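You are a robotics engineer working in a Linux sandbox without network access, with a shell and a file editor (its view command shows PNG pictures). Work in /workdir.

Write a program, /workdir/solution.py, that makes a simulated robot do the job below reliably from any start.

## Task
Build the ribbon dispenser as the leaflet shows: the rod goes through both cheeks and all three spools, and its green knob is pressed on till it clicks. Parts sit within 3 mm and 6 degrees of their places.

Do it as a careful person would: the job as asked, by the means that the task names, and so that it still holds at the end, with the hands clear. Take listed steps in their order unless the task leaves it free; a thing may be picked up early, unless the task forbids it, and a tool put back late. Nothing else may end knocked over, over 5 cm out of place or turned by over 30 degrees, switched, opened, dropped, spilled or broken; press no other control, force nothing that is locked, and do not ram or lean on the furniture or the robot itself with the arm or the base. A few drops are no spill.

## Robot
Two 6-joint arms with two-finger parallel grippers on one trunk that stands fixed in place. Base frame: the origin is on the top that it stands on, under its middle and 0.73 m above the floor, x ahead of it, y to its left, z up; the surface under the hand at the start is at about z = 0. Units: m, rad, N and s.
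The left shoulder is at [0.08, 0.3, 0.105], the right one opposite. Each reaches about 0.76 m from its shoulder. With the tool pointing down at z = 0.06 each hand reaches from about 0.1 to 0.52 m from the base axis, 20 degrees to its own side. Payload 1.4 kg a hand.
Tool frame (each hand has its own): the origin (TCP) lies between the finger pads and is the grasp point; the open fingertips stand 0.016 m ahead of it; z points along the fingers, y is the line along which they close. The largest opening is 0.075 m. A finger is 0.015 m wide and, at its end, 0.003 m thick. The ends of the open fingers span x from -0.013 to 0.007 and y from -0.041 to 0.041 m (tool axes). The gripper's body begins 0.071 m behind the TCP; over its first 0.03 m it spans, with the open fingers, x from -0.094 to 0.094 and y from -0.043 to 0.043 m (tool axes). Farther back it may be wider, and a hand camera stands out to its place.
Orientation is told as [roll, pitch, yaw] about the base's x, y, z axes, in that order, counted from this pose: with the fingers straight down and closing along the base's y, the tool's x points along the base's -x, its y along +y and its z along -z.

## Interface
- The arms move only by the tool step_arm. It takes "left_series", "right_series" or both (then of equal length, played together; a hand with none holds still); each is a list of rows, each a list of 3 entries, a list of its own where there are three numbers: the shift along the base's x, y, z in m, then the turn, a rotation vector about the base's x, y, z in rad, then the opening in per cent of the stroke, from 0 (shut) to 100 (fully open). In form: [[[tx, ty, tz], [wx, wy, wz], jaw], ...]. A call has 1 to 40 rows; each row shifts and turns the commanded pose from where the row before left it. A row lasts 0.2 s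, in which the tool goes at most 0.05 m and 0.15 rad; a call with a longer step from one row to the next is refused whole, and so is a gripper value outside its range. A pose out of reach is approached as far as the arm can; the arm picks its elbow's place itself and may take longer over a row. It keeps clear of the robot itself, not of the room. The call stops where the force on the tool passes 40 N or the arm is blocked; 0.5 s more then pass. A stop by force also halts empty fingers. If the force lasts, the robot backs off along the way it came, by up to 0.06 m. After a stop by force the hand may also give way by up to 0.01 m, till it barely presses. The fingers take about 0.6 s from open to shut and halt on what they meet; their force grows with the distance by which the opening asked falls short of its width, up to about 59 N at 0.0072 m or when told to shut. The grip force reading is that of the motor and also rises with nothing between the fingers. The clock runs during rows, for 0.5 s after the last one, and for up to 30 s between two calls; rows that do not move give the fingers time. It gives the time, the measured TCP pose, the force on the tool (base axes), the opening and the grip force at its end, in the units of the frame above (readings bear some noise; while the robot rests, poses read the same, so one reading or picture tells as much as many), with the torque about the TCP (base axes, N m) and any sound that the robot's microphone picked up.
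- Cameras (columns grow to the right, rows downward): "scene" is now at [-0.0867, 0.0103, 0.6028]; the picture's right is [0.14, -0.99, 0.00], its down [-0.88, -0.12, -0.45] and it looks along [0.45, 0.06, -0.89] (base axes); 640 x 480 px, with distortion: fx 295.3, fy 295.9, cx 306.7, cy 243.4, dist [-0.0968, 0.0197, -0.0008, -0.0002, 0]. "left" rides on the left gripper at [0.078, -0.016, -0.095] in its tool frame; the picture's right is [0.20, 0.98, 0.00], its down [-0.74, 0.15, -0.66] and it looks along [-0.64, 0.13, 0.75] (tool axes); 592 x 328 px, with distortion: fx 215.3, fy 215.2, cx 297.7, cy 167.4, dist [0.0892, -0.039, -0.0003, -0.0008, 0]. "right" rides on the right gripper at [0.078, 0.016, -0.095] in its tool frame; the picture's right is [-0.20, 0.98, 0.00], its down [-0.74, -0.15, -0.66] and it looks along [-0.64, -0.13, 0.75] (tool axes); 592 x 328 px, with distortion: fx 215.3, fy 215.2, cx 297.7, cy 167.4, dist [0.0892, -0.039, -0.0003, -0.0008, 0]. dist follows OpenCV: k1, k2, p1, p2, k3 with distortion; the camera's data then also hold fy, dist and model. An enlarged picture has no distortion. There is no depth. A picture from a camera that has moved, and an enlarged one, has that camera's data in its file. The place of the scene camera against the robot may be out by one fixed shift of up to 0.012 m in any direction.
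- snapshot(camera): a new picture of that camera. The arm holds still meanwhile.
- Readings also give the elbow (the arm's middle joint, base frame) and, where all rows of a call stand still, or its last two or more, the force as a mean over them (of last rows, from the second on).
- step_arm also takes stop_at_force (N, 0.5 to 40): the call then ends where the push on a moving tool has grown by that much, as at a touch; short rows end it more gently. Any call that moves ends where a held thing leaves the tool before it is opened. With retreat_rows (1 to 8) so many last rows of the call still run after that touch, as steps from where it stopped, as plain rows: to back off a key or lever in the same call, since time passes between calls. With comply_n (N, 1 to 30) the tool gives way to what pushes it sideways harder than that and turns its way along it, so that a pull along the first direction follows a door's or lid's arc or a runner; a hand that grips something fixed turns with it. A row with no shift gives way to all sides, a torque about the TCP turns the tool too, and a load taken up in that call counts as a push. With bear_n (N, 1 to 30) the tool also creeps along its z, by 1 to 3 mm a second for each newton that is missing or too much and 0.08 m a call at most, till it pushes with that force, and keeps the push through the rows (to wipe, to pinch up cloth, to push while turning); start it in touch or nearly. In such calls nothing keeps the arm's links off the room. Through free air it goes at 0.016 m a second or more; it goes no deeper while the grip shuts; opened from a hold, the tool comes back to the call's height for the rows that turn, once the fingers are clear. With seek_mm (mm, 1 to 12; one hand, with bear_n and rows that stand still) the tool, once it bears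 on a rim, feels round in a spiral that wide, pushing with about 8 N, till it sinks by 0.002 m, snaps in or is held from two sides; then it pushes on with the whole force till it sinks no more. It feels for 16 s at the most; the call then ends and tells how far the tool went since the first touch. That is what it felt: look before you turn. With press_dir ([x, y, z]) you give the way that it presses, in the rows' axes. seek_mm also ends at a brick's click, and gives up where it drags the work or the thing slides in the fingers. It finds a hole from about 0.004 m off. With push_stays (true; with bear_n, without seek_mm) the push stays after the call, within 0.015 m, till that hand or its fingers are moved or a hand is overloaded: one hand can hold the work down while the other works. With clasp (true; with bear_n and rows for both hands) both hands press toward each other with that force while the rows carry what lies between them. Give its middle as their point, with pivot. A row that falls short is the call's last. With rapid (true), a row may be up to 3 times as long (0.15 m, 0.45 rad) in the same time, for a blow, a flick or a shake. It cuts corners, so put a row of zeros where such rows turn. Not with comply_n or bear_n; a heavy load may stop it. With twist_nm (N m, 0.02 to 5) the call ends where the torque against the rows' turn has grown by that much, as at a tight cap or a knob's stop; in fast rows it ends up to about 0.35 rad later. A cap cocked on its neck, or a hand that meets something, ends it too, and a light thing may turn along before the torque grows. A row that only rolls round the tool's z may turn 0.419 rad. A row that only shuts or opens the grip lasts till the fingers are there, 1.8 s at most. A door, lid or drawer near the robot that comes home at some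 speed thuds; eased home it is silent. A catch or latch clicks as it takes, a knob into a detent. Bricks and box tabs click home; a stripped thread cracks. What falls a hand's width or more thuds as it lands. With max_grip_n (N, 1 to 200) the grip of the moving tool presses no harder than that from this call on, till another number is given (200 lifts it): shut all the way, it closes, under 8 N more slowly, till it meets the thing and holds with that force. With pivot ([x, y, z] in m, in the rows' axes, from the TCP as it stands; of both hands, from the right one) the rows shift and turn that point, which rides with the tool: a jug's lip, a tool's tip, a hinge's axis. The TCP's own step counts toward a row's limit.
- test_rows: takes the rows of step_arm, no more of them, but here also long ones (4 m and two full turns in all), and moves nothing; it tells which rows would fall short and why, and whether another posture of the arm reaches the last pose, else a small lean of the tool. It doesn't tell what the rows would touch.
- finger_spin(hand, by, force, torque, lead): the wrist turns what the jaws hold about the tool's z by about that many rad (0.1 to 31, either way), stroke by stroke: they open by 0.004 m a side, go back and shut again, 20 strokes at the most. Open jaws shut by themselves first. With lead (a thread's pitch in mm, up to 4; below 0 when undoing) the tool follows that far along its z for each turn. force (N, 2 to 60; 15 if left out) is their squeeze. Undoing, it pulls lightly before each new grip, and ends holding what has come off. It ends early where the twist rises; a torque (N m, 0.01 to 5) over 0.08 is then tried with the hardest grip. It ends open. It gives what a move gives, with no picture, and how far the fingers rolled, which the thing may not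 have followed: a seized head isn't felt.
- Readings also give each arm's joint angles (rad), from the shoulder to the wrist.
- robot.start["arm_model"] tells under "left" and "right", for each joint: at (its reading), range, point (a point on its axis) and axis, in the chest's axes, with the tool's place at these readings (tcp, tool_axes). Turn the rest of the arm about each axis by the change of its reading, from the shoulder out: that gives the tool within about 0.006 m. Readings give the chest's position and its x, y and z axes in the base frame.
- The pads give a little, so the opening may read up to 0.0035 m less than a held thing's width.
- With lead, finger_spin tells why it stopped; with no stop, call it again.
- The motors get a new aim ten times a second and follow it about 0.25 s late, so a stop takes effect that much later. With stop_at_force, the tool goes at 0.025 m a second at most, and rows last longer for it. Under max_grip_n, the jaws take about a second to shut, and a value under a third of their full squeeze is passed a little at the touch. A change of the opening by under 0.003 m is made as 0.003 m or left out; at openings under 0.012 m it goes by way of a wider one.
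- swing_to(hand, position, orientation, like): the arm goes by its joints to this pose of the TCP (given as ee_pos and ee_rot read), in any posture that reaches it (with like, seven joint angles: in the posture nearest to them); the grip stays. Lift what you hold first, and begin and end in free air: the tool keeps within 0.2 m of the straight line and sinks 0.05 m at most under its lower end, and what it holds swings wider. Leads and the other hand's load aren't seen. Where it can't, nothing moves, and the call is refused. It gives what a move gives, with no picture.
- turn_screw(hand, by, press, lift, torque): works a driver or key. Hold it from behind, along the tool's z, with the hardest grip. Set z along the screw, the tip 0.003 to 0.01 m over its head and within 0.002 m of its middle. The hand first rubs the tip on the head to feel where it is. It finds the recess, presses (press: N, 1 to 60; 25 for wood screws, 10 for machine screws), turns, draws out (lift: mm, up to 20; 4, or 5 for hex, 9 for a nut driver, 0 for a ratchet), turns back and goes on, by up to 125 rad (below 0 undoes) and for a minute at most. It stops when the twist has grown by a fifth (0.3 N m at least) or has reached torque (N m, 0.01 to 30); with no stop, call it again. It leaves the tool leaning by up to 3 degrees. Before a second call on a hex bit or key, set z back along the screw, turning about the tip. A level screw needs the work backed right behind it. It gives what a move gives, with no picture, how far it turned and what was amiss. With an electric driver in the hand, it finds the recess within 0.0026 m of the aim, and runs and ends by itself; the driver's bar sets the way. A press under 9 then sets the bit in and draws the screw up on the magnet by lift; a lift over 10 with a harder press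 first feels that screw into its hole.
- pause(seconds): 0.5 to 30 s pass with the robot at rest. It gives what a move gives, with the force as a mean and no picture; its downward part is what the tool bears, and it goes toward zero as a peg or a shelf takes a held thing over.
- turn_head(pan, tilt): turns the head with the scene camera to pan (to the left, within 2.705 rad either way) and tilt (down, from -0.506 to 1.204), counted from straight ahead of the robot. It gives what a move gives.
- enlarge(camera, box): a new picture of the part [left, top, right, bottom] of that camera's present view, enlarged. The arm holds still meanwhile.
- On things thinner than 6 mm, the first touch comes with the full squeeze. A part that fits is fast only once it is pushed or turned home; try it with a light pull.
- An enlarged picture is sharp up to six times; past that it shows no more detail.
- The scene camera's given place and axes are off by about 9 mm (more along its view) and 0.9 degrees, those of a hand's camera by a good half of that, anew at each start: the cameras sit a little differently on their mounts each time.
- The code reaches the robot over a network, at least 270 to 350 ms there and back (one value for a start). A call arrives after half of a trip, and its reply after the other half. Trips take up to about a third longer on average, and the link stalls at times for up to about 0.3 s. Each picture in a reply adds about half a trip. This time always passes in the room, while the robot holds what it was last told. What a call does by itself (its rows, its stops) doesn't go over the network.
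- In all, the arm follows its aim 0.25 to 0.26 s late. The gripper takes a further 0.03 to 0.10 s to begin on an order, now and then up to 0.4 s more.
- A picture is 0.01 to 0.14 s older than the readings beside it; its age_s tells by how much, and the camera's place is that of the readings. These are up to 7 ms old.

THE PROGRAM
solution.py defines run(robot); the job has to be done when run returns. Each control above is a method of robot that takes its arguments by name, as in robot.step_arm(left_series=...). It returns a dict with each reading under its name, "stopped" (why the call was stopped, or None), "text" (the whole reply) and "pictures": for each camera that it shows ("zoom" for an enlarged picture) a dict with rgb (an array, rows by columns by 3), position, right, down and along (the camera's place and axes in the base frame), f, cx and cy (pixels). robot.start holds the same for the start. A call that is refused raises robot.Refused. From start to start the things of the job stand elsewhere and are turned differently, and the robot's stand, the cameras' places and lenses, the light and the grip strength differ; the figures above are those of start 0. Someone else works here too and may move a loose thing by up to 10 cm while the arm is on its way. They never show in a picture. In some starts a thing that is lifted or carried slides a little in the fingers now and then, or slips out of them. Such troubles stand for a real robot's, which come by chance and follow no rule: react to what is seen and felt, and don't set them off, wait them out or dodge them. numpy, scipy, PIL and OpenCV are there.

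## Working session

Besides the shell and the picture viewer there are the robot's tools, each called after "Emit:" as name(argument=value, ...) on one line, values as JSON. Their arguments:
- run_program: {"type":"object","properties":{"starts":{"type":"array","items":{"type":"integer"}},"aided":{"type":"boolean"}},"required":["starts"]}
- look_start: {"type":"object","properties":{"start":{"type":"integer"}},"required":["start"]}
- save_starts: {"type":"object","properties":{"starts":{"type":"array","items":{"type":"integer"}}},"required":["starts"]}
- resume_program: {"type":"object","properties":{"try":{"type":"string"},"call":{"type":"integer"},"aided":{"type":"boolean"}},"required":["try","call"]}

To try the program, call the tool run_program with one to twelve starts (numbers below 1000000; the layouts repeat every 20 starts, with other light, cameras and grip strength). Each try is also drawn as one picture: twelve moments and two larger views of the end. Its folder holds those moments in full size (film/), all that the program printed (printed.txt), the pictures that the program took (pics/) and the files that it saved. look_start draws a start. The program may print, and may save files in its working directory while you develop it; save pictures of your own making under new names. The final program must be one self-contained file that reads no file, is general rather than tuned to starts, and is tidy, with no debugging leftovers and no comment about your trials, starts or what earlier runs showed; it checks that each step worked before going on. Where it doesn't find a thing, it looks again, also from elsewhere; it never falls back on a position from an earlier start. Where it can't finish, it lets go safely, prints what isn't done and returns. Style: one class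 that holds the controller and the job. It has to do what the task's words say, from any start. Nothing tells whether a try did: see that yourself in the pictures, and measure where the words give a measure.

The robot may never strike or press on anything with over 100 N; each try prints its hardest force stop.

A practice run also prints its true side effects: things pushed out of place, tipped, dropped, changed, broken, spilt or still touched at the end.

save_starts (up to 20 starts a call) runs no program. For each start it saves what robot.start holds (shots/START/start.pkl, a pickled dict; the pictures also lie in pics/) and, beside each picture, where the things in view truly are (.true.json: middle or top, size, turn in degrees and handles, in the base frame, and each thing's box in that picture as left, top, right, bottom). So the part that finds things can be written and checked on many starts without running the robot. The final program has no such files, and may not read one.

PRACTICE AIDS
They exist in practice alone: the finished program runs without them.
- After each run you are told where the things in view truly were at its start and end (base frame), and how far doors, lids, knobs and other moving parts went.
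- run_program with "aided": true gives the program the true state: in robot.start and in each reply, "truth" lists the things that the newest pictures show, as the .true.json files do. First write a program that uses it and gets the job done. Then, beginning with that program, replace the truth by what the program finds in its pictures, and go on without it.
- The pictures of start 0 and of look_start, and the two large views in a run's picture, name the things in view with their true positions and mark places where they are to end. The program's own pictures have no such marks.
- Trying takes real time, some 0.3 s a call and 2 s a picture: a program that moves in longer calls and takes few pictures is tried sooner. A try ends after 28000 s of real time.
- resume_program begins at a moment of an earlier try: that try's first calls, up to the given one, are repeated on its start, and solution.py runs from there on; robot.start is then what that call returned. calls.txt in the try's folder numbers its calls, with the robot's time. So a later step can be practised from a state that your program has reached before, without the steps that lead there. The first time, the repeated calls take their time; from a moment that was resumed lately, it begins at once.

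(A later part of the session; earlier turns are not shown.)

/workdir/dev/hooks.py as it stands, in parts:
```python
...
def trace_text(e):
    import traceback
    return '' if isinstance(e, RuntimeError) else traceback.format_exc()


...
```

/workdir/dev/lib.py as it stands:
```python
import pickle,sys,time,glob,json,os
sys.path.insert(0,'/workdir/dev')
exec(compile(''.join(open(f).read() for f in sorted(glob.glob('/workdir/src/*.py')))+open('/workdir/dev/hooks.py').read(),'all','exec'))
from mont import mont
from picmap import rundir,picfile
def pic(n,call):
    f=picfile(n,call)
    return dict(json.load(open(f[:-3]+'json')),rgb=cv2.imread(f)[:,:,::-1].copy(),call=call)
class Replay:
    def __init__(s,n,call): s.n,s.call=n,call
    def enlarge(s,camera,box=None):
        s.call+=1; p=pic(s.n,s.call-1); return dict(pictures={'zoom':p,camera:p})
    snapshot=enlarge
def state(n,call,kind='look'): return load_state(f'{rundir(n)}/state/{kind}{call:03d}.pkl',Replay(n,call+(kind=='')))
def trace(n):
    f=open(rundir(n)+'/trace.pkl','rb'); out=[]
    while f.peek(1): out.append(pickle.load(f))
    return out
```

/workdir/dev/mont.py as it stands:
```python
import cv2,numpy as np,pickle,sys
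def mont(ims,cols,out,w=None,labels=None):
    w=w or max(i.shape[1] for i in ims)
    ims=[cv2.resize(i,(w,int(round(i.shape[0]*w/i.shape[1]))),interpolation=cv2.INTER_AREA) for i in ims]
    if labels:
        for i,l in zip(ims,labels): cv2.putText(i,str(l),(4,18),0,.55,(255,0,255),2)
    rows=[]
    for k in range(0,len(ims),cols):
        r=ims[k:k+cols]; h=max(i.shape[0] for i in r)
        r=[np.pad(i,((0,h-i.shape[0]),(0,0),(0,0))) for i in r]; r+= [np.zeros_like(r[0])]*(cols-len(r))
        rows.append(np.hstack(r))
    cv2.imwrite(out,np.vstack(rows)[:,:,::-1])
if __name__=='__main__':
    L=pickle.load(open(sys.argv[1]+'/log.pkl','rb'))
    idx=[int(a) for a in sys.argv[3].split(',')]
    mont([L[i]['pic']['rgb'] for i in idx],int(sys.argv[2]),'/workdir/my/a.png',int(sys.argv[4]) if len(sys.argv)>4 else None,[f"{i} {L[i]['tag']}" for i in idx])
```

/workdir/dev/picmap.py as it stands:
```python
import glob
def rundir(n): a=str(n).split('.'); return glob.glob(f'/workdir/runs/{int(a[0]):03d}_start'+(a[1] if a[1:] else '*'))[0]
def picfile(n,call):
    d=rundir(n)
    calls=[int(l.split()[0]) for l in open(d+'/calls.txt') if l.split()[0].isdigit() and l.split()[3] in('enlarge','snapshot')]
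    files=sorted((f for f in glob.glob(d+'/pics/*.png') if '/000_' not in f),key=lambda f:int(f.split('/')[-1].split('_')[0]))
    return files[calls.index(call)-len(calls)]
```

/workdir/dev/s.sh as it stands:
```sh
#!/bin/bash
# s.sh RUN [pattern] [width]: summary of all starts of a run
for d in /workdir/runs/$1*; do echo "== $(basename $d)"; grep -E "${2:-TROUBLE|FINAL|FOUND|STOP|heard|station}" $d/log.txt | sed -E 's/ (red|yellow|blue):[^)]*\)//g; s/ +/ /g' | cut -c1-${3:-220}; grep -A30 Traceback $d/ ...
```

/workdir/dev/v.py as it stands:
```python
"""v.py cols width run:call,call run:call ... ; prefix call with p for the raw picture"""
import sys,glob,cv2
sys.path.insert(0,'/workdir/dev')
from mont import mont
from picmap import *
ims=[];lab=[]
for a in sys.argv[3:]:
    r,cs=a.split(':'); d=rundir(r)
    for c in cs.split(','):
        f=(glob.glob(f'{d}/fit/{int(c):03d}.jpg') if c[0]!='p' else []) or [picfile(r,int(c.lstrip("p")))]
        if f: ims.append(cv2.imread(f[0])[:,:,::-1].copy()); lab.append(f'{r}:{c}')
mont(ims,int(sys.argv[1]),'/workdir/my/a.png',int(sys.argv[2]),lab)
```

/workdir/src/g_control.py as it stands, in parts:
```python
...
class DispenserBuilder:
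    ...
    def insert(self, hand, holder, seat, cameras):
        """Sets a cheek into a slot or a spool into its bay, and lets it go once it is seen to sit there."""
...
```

```bash
cd /workdir && for s in 110 115 117; do dev/s.sh 035_start$s "TROUBLE|FOUND|STOP|station|BLIND|carry|max_grip" 170 | sed 's/RuntimeError//; s/stopped in row//; s/the commanded pose.*//' | head -34; done
```

```text
== 035_start110
[26 36] step 1 {'max_grip_n': 40} l [192.1 -46.2 35.4] F[-1.2 -0.6 0.4] g53.9/41 
[39 53] carry cheek 1 left 0.05183200014353333 grip 2 0.03
[47 76] step 1 {'max_grip_n': 40} l [251.7 181.3 53.1] F[-2.2 1.1 -0.1] g7.7/42 
[49 84] step 14 l [219.8 141.7 137.7] F[-0.4 0.7 -0.1] g0.0/0 STOP injected drop
[49 84] TROUBLE ('the cheek 1 has left the hand') 
[61 91] FOUND cheek 1 scene 0.78 None [154.69 140.82 6.53] [-1. -0.03 0.05] (-1.9 -0.1 2.1 y-27.0)
[65 91] carry cheek 1 left 9.225738096924236 grip 15 0.075
[71 122] step 13 l [154. 142.1 65.3] F[-0.7 -0.6 -0.1] g74.9/0 STOP the arm can: row 2 (row 2: the arm would meet the robot's body; short by 0.005 m and 0.017 rad)
[71 122] TROUBLE ('the left hand did not get to its place') 
[178 135] station cheek 1 right None [ 270. -190. 4.] [-0. 0. -1.] [13.41 13.87 14.06 14.16 14.27 14.42]
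[178 135] carry cheek 1 right 0.8489101640572232 grip 20 0.075
[183 192] step 11 r [143.4 161. 32.5] F[ 0.1 -0.1 0.7] g74.9/0 STOP the arm can: row 11 (row 11: the arm would meet the robot's body; short by 0.004 m and 0.0 rad)
[183 192] TROUBLE ('the right hand did not get to its place') 
[208 204] station cheek 1 right None [ 270. -190. 4.] [-0. 0. -1.] [13.79 13.88 14.06 14.16 14.41 14.53]
[208 204] carry cheek 1 right 1.2343090731428497 grip 20 0.075
[213 233] step 11 r [144.1 160.9 32.3] F[0.4 0.3 1.1] g74.9/0 STOP the arm can: row 11 (row 11: the arm would meet the robot's body; short by 0.006 m and 0.0 rad)
[213 233] TROUBLE ('the right hand did not get to its place') 
[247 244] station cheek 1 right None [ 270. -190. 4.] [ 0. -0. 1.] [13.82 13.89 14.05 14.16 14.41 14.53]
[247 244] carry cheek 1 right 1.2601189216528736 grip 17 0.075
[255 280] step 1 {'max_grip_n': 40} r [150.7 157.8 27. ] F[2. 6.6 2. ] g52.2/32 
[275 304] carry cheek 1 right 10.9028151465538 grip 15 0.061
[279 318] BLIND fit s278 rod rest:0(-1.4 0.0 -0.0 y0.1) rod:2(-0.6 -0.6 -1.0) knob:-(-0.8 0.4 -0.0) c1:-(-1.0 0.7 -0.1 y-42.7)
[283 329] step 1 {'max_grip_n': 40} r [ 272.7 -180.9 18.8] F[-0.7 -0.4 2.8] g0.0/40 
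[283 329] TROUBLE ('the fingers missed the cheek 1') 
[295 339] carry cheek 1 right 11.56081842179648 grip 15 0.061
[299 354] BLIND fit s298 rod rest:14(-0.7 -0.1 -0.0 y0.2) rod:39(0.5 -0.5 -1.7) knob:0(-0.3 -0.0 -0.0) c1:-(-0.7 0.7 -0.3 y-40.4)
[303 365] step 1 {'max_grip_n': 40} r [ 296.5 -203.6 18.7] F[-0.6 -0.3 1.8] g0.0/40 
[303 365] TROUBLE ('the fingers missed the cheek 1') 
[314 375] carry cheek 1 right 12.101439181870592 grip 15 0.061
[318 389] BLIND fit s317 rod rest:93(-0.2 0.6 -0.0 y0.2) rod:25(0.9 -0.4 -1.2) knob:7(-0.2 1.0 0.0) c1:-(-0.6 0.1 -0.7 y-42.4)
[322 400] step 1 {'max_grip_n': 40} r [ 326. -228.7 23. ] F[-1.2 -0.5 3.1] g0.0/11 
[322 400] TROUBLE ('the fingers missed the cheek 1') 
[389 409] station cheek 1 right None [ 300. -160. 4.] [ 0. -0. 1.] [14.06 14.82 14.86 15.27 15.63 16.54]
== 035_start115
[25 35] step 1 {'max_grip_n': 40} l [188.1 175.5 59.2] F[-0.1 0. -1.1] g7.7/39 
[44 70] step 1 {'max_grip_n': 40} r [212.3 -38.4 36.5] F[-0.7 -1.2 0.9] g54.1/39 
[57 85] carry cheek 1 left 0.3868889772277828 grip 2 0.03
[65 108] step 1 {'max_grip_n': 40} l [155.6 175.3 59.9] F[ 0.1 -0.4 0.2] g7.7/40 
[90 154] carry cheek 2 left 1.2373809888267162 grip 3 0.03
[98 178] step 1 {'max_grip_n': 40} l [202.5 152.4 57.6] F[-0.2 -0.3 0.6] g7.7/42 
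[100 184] step 8 l [208.9 127.8 148.6] F[ 1.8 -1.7 1.7] g0.0/36 STOP injected drop
[100 184] TROUBLE ('the cheek 2 has left the hand') 
[113 194] FOUND cheek 2 scene 0.7 None [282.14 310.16 4.24] [-1. 0.01 -0. ] (-2.0 -0.1 0.3 y31.1)
[186 194] station cheek 2 left None [ 240. -160. 4.] [-0. 0. -1.] [ 14.08 102.18 102.28 102.46 103.01 103.76]
[186 194] carry cheek 2 left 1.6594312835486154 grip 19 0.075
[194 262] step 1 {'max_grip_n': 40} l [281.2 311.9 19.9] F[-0.3 -0.2 0.7] g47.4/37 
[194 262] TROUBLE ('the fingers missed the cheek 2') 
[215 271] station cheek 2 left None [ 240. -160. 4.] [-0. 0. -1.] [ 14.47 102.22 102.32 102.5 103.04 103.06]
[215 271] carry cheek 2 left 2.046836481520637 grip 19 0.075
[223 298] step 1 {'max_grip_n': 40} l [272.9 318.5 19.7] F[ 0.3 -1. 0. ] g40.3/39 
[223 298] TROUBLE ('the fingers missed the cheek 2') 
[246 306] station cheek 2 left None [ 240. -160. 4.] [-0. 0. -1.] [ 14.87 102.29 102.39 102.52 102.57 102.58]
[246 306] carry cheek 2 left 2.4507058121468033 grip 19 0.075
[254 333] step 1 {'max_grip_n': 40} l [258.5 337.2 19.9] F[ 2.6 -1.8 1.9] g48.6/39 
[255 335] step 5 l [258.9 336.6 38.4] F[ 2.4 -0.6 -0.2] g24.6/0 STOP  5 (left hand): the held thing left the tool; 
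[255 335] TROUBLE ('the left hand did not get to its place') 
[256 336] TROUBLE in put_back: the cheek 2 has left the hand
[270 344] FOUND cheek 2 scene 0.69 None [254.45 343.99 4.28] [-1. 0.01 -0. ] (-1.9 0.3 0.3 y7.1)
[297 344] station cheek 2 left None [ 240. -160. 4.] [-0. 0. -1.] [ 15.36 15.78 15.95 16.54 17.62 102.34]
[297 344] carry cheek 2 left 2.935419559048772 grip 19 0.075
[305 401] step 1 {'max_grip_n': 40} l [253.2 345.6 19.3] F[-2.9 -1.1 1.7] g48.6/39 
[320 426] carry cheek 2 right 13.440511583396017 grip 15 0.061
[328 452] step 1 {'max_grip_n': 40} r [ 237.6 -149. 24. ] F[-0.1 1.6 0.5] g0.0/6 
[328 452] TROUBLE ('the fingers missed the cheek 2') 
[420 463] station cheek 2 right None [ 240. -220. 4.] [ 0. -0. 1.] [12.47 12.87 13.21 13.46 13.51 13.7 ]
[420 463] carry cheek 2 right 0.5818302872940645 grip 17 0.075
[428 518] step 1 {'max_grip_n': 40} r [ 289.4 -152.3 17.4] F[-0.9 -1.2 1.4] g54.7/39 
== 035_start117
[25 33] step 1 {'max_grip_n': 40} r [196.1 -49.5 39.1] F[ 0. -0.1 -0.5] g54.0/40 
[38 52] carry cheek 1 left 0.17910058681177982 grip 2 0.03
[46 73] step 1 {'max_grip_n': 40} l [217.5 195.6 60.3] F[ 0. 0.9 -0.1] g7.7/40 
[84 147] carry cheek 2 left 1.313511765617241 grip 2 0.03
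[92 169] step 1 {'max_grip_n': 40} l [168.4 171.9 61.9] F[-0.2 -0.4 -1.1] g7.7/43 
[94 174] step 7 l [179.5 110.5 160.6] F[-1. -0.6 -0.2] g74.8/0 STOP injected drop stops so far: 1
[94 174] TROUBLE ('the left hand did not get to its place') 
[95 176] TROUBLE in put_back: the cheek 2 has left the hand
[107 184] FOUND cheek 2 scene 0.69 None [188.33 146.42 58.9 ] [0.04 0.22 0.98] (-39.5 60.0 10.6 y23.5)
[110 184] carry cheek 2 left 1.1752234177811471 grip 3 0.03
[118 218] step 1 {'max_grip_n': 40} l [186.4 131.9 73.7] F[-0.8 0.7 0.6] g0.0/6 stops so far: 1
[118 218] TROUBLE ('the fingers missed the cheek 2') 
[130 226] carry cheek 2 left 1.5343931874312087 grip 4 0.03
[138 249] step 1 {'max_grip_n': 40} l [187.7 130.9 74.1] F[-0.3 -1.1 0.8] g0.0/6 stops so far: 1
[138 249] TROUBLE ('the fingers missed the cheek 2') 
[149 257] carry cheek 2 left 1.5729291343319116 grip 3 0.03
[157 281] step 1 {'max_grip_n': 40} l [186.9 131.6 73.3] F[-0.1 -0.4 0. ] g0.0/0 stops so far: 1
[157 281] TROUBLE ('the fingers missed the cheek 2') 
[169 289] carry cheek 2 left 1.9388513792563034 grip 4 0.03
[177 312] step 1 {'max_grip_n': 40} l [187.9 131.2 74. ] F[-0.3 0.6 0.1] g0.8/0 stops so far: 1
[177 312] TROUBLE ('the fingers missed the cheek 2') 
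[188 320] carry cheek 2 left 1.9772209344880238 grip 3 0.03
[196 344] step 1 {'max_grip_n': 40} l [185.2 131.1 73.7] F[-0.5 0.6 -0.6] g0.0/39 stops so far: 1
[196 344] TROUBLE ('the fingers missed the cheek 2') 
[208 352] carry cheek 2 left 2.0802820985392128 grip 0 0.03
[212 367] TROUBLE ('the cheek 2 is not where it was') 
[221 376] carry cheek 2 left 2.2749663491261436 grip 5 0.03
[229 400] step 1 {'max_grip_n': 40} l [190.7 132.8 59.4] F[-0.2 -0.5 0.6] g0.0/8 stops so far: 1
[229 400] TROUBLE ('the fingers missed the cheek 2') 
```

```bash
cd /workdir && python3 dev/v.py 3 560 35.115:190,191,219,220,250,251,325,425 35.110:252,281 35.117:107,106
```

```text
Traceback (most recent call last):
  File "/workdir/dev/v.py", line 10, in <module>
    f=(glob.glob(f'{d}/fit/{int(c):03d}.jpg') if c[0]!='p' else []) or [picfile(r,int(c.lstrip("p")))]
                                                                        ~~~~~~~^^^^^^^^^^^^^^^^^^^^^^
  File "/workdir/dev/picmap.py", line 7, in picfile
    return files[calls.index(call)-len(calls)]
                 ~~~~~~~~~~~^^^^^^
ValueError: 191 is not in list
```

View /workdir/my/a.png

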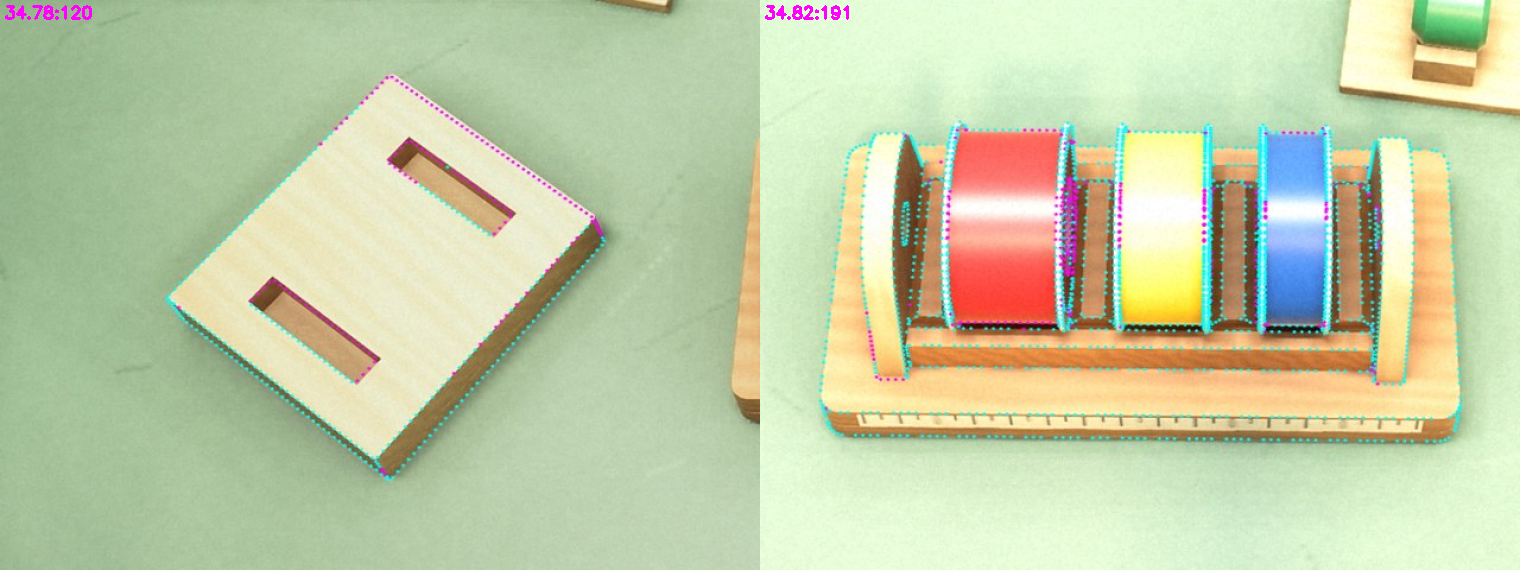

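```bash
cd /workdir && cat > dev/v.py <<'EOF'
"""v.py cols width run:call,call run:call ... ; prefix call with p for the raw picture; the nearest fit at or before the call is shown"""
import sys,glob,cv2,os
sys.path.insert(0,'/workdir/dev')
from mont import mont
from picmap import *
ims=[];lab=[]
if os.path.exists('/workdir/my/a.png'): os.remove('/workdir/my/a.png')
for a in sys.argv[3:]:
    r,cs=a.split(':'); d=rundir(r); have=sorted(int(os.path.basename(f)[:-4]) for f in glob.glob(d+'/fit/*.jpg'))
    for c in cs.split(','):
        if c[0]=='p': f=picfile(r,int(c[1:]))
        elif c[0]=='f': f=sorted(glob.glob(d+'/film/*.png'))[int(c[1:])]
        else: c=max(h for h in have if h<=int(c)); f=f'{d}/fit/{c:03d}.jpg'
        ims.append(cv2.imread(f)[:,:,::-1].copy()); lab.append(f'{r}:{c}')
mont(ims,int(sys.argv[1]),'/workdir/my/a.png',int(sys.argv[2]),lab)
EOF
python3 dev/v.py 3 500 35.115:192,221,252,326,324 35.110:253,281 35.117:107,116; grep -h "stops so far" runs/035_start117/log.txt | head -1; python3 - <<'EOF'
import sys; sys.path.insert(0,'/workdir/dev')
from lib import *
for c,n,k,r in trace('35.117'):
    if c==94: print(r['text'][:400])
EOF
```

```text
[94 174]   step 7  l [179.5 110.5 160.6] F[-1.  -0.6 -0.2] g74.8/0 STOP injected drop stops so far: 1
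t: 173.6
left_ee_pos: [0.1795, 0.1105, 0.1606]
left_ee_rot: [-0.019, -0.073, -0.866]
left_ft_force: [-1.0, -0.6, -0.2]
left_mean force: [-0.79, 1.65, -2.09]
left_moment: [0.01, 0.02, 0.0]
left_finger_gap: 0.0748
left_grasp_force: 0.0
left_joint angles: [0.979, -0.077, 0.0, 1.749, 1.395, 1.56, 0.112]
left_elbow: [0.06, 0.2999, 0.3679]
right_ee_pos: [0.2118, -0.4063, 0.1296]
right_ee_rot: [0.031, 0.
```

View /workdir/my/a.png

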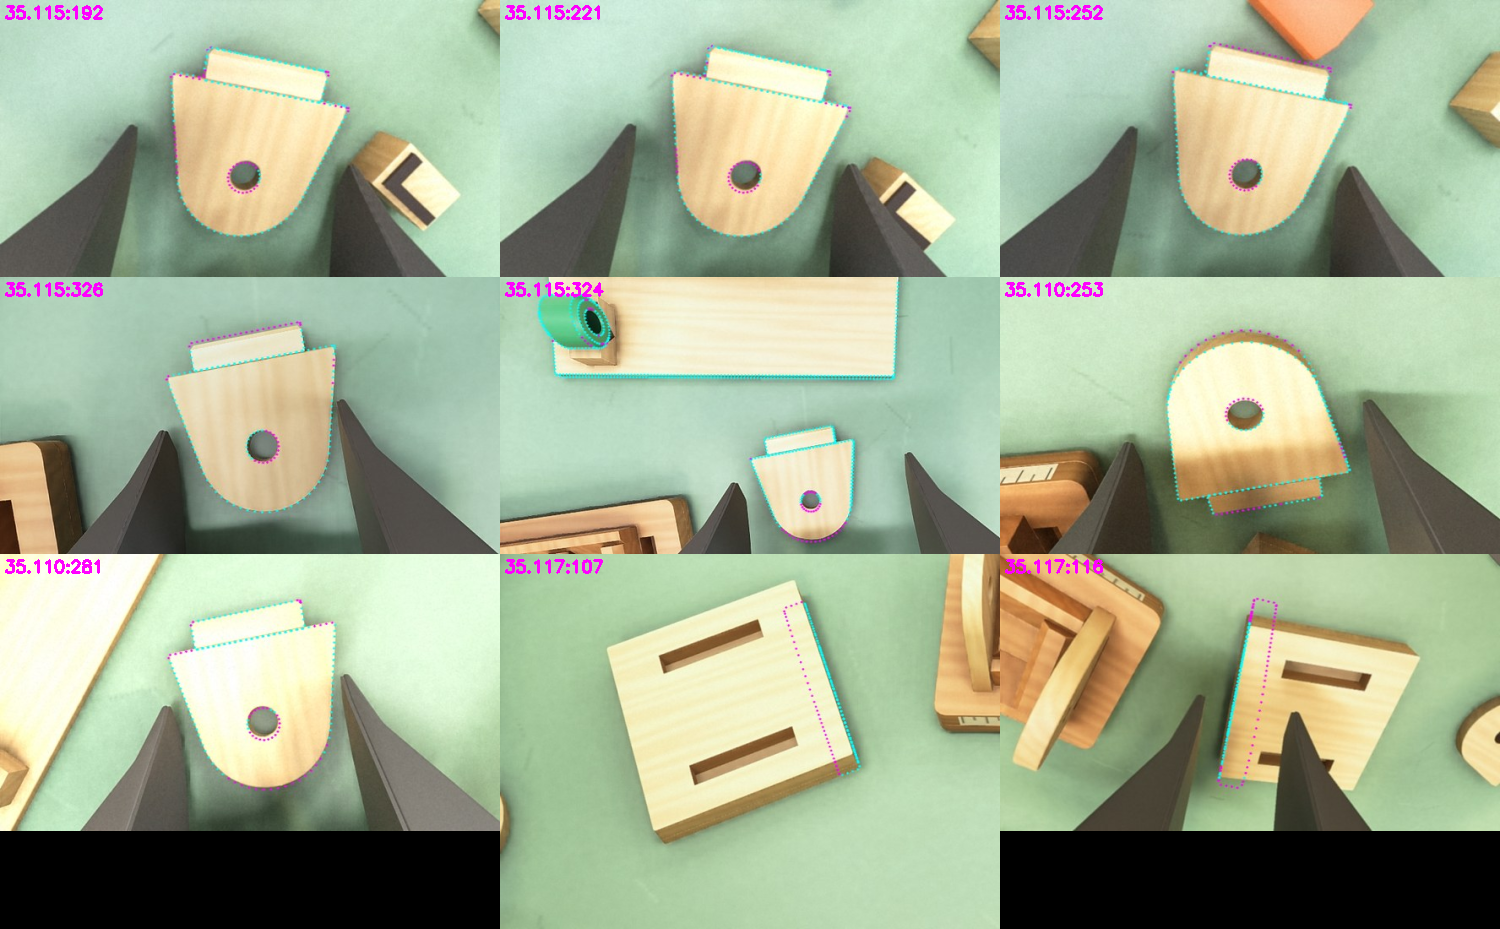

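```bash
cd /workdir && for s in 101 107 106; do dev/s.sh 035_start$s "TROUBLE|FOUND|station|BLIND" 150 | sed 's/RuntimeError//' | head -11; done; dev/s.sh 035_start100 "TROUBLE|FOUND|station|STOP|carry knob" 190 | sed 's/RuntimeError//' | sed -n 2,14p; dev/s.sh 035_start105 "FOUND|station|STOP the|carry red" 170; grep -h FOUND runs/035_start{103,109,113,119}/log.txt | tr -s ' '
```

```text
== 035_start101
[81 146] TROUBLE ('the cheek 2 has left the hand') 
[95 156] FOUND cheek 2 scene 0.68 None [223.6 -47.45 60.59] [-0.07 -0.12 0.99] (10.6 -33.0 13.2 y44.4)
[104 198] BLIND fit r104 c2:19(11.0 -30.6 13.1 y44.3)
[104 198] TROUBLE ('the cheek 2 is not where it was') 
[122 224] BLIND fit r122 c2:20(-1.7 -30.3 11.5 y44.4)
[122 224] TROUBLE ('the cheek 2 is not where it was') 
[140 250] BLIND fit r140 c2:29(-0.2 -32.5 12.0 y44.6)
[140 250] TROUBLE ('the cheek 2 is not where it was') 
[158 276] BLIND fit r158 c2:27(2.7 -32.3 12.4 y44.6)
[158 276] TROUBLE ('the cheek 2 is not where it was') 
== 035_start107
[48 80] TROUBLE ('the cheek 1 has left the hand') 
[66 87] FOUND cheek 1 scene 0.71 None [182.82 75.08 55.08] [-0.41 0.11 0.91] (10.1 -46.2 9.4 y9.6 t8)
[76 87] FOUND cheek 2 scene 0.61 base [230.73 -42.65 48.6 ] [ 0.02 -0. 1. ] (54.7 -162.8 2.1 y9.4 t8)
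[87 220] TROUBLE ('the fingers missed the cheek 1') 
[107 250] TROUBLE ('the fingers missed the cheek 1') 
[127 281] TROUBLE ('the fingers missed the cheek 1') 
[146 312] TROUBLE ('the fingers missed the cheek 1') 
[166 342] TROUBLE ('the fingers missed the cheek 1') 
[186 374] TROUBLE ('the fingers missed the cheek 1') 
[206 405] TROUBLE ('the fingers missed the cheek 1') 
== 035_start106
[47 84] TROUBLE ('the base has left the hand') 
[196 373] TROUBLE ('the blue has left the hand') 
[207 382] FOUND blue scene 0.76 spool rest [406.61 83.42 35.89] [0.01 0. 1. ] (-1.4 -0.6 -0.1)
[263 442] station rod right None [ 300. -250. 12.4] [ 0.17 -0.98 0.05] [4.29 4.82 4.93 4.95 4.96 5.08]
[273 478] TROUBLE ('the rod has left the hand') 
[291 486] FOUND rod scene 0.53 None [ 477.01 -597.75 12.35] [0.04 0.05 1. ] (59.1 -473.1 -17.0 t84)
[297 670] BLIND fit s296 rod:0(59.0 -473.1 -17.0 t84)
[297 670] BLIND fit r297 rod:21(59.1 -473.1 -17.0 t84)
[297 670] TROUBLE ('the rod is not where it was') 
[310 681] FOUND rod scene 0.67 None [ 472.34 -538.94 12.33] [0.05 0.01 1. ] (-1.5 -398.7 -17.1 t84)
[114 214] step 7 l [300.4 48. 143. ] F[-0.4 -0.5 -0.7] g0.0/0 STOP injected drop
[114 214] TROUBLE ('the red has left the hand') 
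[125 222] FOUND red scene 0.68 spool rest [354.74 62.85 35.84] [0. 0. 1.] (-1.3 -0.2 -0.2)
[245 399] station rod right None [ 330. -190. 12.4] [ 0.17 -0.98 0.05] [3.87 4.72 4.79 4.79 4.81 4.82]
[395 614] carry knob left 0.5898356062743503 grip 0 0.046
[407 650] step 20 l [256.8 67.1 146.7] F[ 0.8 -1.4 0.3] g0.0/45 STOP injected drop heard: thud
[407 650] TROUBLE ('the knob has left the hand') 
[419 659] FOUND knob scene 0.8 None [289.2 49.96 11.05] [-1. 0. -0.] (-1.8 -0.0 0.0)
[427 659] station knob right rod rest [ 197.21 -208.42 22. ] [ 0.57 -0.82 0. ] [4.98]
[427 659] carry knob right 3.990126522267677 grip 8 0.046
[439 705] TROUBLE ('the right hand did not get to its place') 
[464 728] FOUND rod scene 0.63 None [ 175.36 -119.42 37.51] [ 0. -0.03 1. ] (3.2 -2.9 -10.7 t89)
[467 728] FOUND blue scene 0.67 base [189.78 -77.04 48.45] [0. 0. 1.] (-1.2 -0.0 0.5)
== 035_start105
[107 204] carry red left 0.6037909543986674 grip 0 0.052
[128 244] FOUND red scene 0.94 spool rest [423.67 31.21 36.02] [0.05 0. 1. ] (-0.3 0.2 -1.0 t86)
[131 244] carry red left 1.053864044788928 grip 0 0.052
[247 421] station rod right None [ 330. -190. 12.4] [ 0.17 -0.98 0.05] [4.37 5.04 5.05 5.08 5.24 5.24]
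[396 650] step 30 l [ 271.3 -264.9 86.9] F[-0.8 1.6 -0.5] g74.7/0 STOP the arm can: row 30 (row 30: the arm can't take that pose from this posture; short by 0.011 m and 0
[399 653] step 4 l [ 270.8 -265. 92.2] F[0. 0.5 0.2] g74.7/0 STOP the arm can: row 1 (row 1: the arm can't take that pose from this posture; short by 0.009 m and 0.0 rad)
[408 673] step 30 l [ 270.1 -262. 88.1] F[-1.2 3.3 -0.2] g74.7/0 STOP the arm can: row 30 (row 30: the arm can't take that pose from this posture; short by 0.008 m and 0.
[411 676] step 4 l [ 269.7 -260.7 89.4] F[-0.6 1.7 -0.4] g74.7/0 STOP the arm can: row 1 (row 1: the arm can't take that pose from this posture; short by 0.007 m and 0.0 
[434 718] step 4 l [ 288.2 -244.9 127.6] F[-0.9 3.9 -0.3] g8.0/0 STOP the arm can: row 2 (row 2: the arm can't take that pose from this posture; short by 0.004 m and 0.0 
[443 725] FOUND knob scene 0.82 None [315.89 -39.33 12.02] [-0.01 0.03 1. ] (-1.1 -0.3 0.0)
[469 725] station knob left rack [204.83 161.08 26.2 ] [-0.31 -0.95 0. ] [2.52 3.44 3.8 4.17 4.21 4.24]
[187 320] FOUND blue scene 0.76 spool rest [333.87 224.98 36.02] [-0.02 -0. 1. ] (-1.1 -0.0 0.0 t91)
[363 566] FOUND knob scene 0.69 None [381.69 225.25 12.02] [ 0.01 -0.18 0.98] (-1.3 0.2 0.0)
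[160 266] FOUND red scene 0.7 spool rest [398.28 102.58 35.91] [-0. 0. 1.] (-1.7 -0.4 -0.1)
[278 470] FOUND rod scene 0.83 None [ 340.81 -197.04 12.1 ] [ 0.02 -0.01 1. ] (-0.6 0.2 -0.2 t91)
[93 156] FOUND cheek 2 scene 0.76 None [266.32 79.46 55.72] [ 0.02 -0. 1. ] (-1.5 0.5 0.2 y0.3)
[243 451] FOUND rod scene 0.76 rod rest [ 373.68 -446.95 21.77] [-0.08 0. 1. ] (-2.6 1.2 2.5 t86)
[207 375] FOUND blue scene 0.8 spool rest [399.88 154.84 35.89] [0. 0. 1.] (-1.1 -0.2 -0.1)
[382 636] FOUND knob scene 0.65 None [269.76 21.24 12.07] [0.02 0.05 1. ] (-1.2 0.2 0.1)
```

```bash
cd /workdir && ls && wc -l src/*.py && cat dev/build.py
```

```text
bak
bench
dev
my
old
pics
runs
shots
solution.py
src
start0
  129 src/a_geometry.py
  107 src/b_shapes.py
  338 src/c_vision.py
  140 src/d_find.py
   83 src/e_arms.py
  152 src/f_plan.py
  904 src/g_control.py
 1853 total
"""build.py [tail.py]: development build (with hooks); build.py final: the clean file."""
import glob,sys,re,dis,builtins,ast
src=''.join(open(f).read() for f in sorted(glob.glob('/workdir/src/*.py')))
if sys.argv[1:]==['final']:
    src=re.sub(r'(?m)^ *(note|checkpoint)\(.*\n','',src)
else:
    src+=open('/workdir/dev/hooks.py').read()+'\n\n'+open(sys.argv[1]).read()
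code=compile(src,'s','exec'); g={}; exec(code,g)
def walk(c):
    for i in dis.get_instructions(c):
        if i.opname=='LOAD_GLOBAL': assert i.argval in g or hasattr(builtins,i.argval),('undefined',i.argval,c.co_name)
    for k in c.co_consts:
        if hasattr(k,'co_code'): walk(k)
walk(code)
import inspect
tree=ast.parse(src); cls=g['DispenserBuilder']
stored={n.attr for n in ast.walk(tree) if isinstance(n,ast.Attribute) and isinstance(n.ctx,ast.Store)}
for n in ast.walk(tree):
    if isinstance(n,ast.Attribute) and getattr(n.value,'id','')=='self': assert n.attr in stored or hasattr(cls,n.attr),('no attr',n.attr)
    if isinstance(n,ast.Call) and not any(isinstance(a,ast.Starred) for a in n.args) and all(k.arg for k in n.keywords):
        f,extra=None,0
        if isinstance(n.func,ast.Name) and inspect.isfunction(g.get(n.func.id)): f=g[n.func.id]
        if isinstance(n.func,ast.Attribute) and getattr(n.func.value,'id','') in('self','job') and hasattr(cls,n.func.attr): f,extra=getattr(cls,n.func.attr),1
        if f:
            try: inspect.signature(f).bind(*[0]*(len(n.args)+extra),**{k.arg:0 for k in n.keywords})
            except TypeError as e: raise SystemExit(f'bad call line {n.lineno}: {ast.unparse(n)} {e}')
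open('/workdir/solution.py','w').write(src); print(src.count('\n'),'lines')
```

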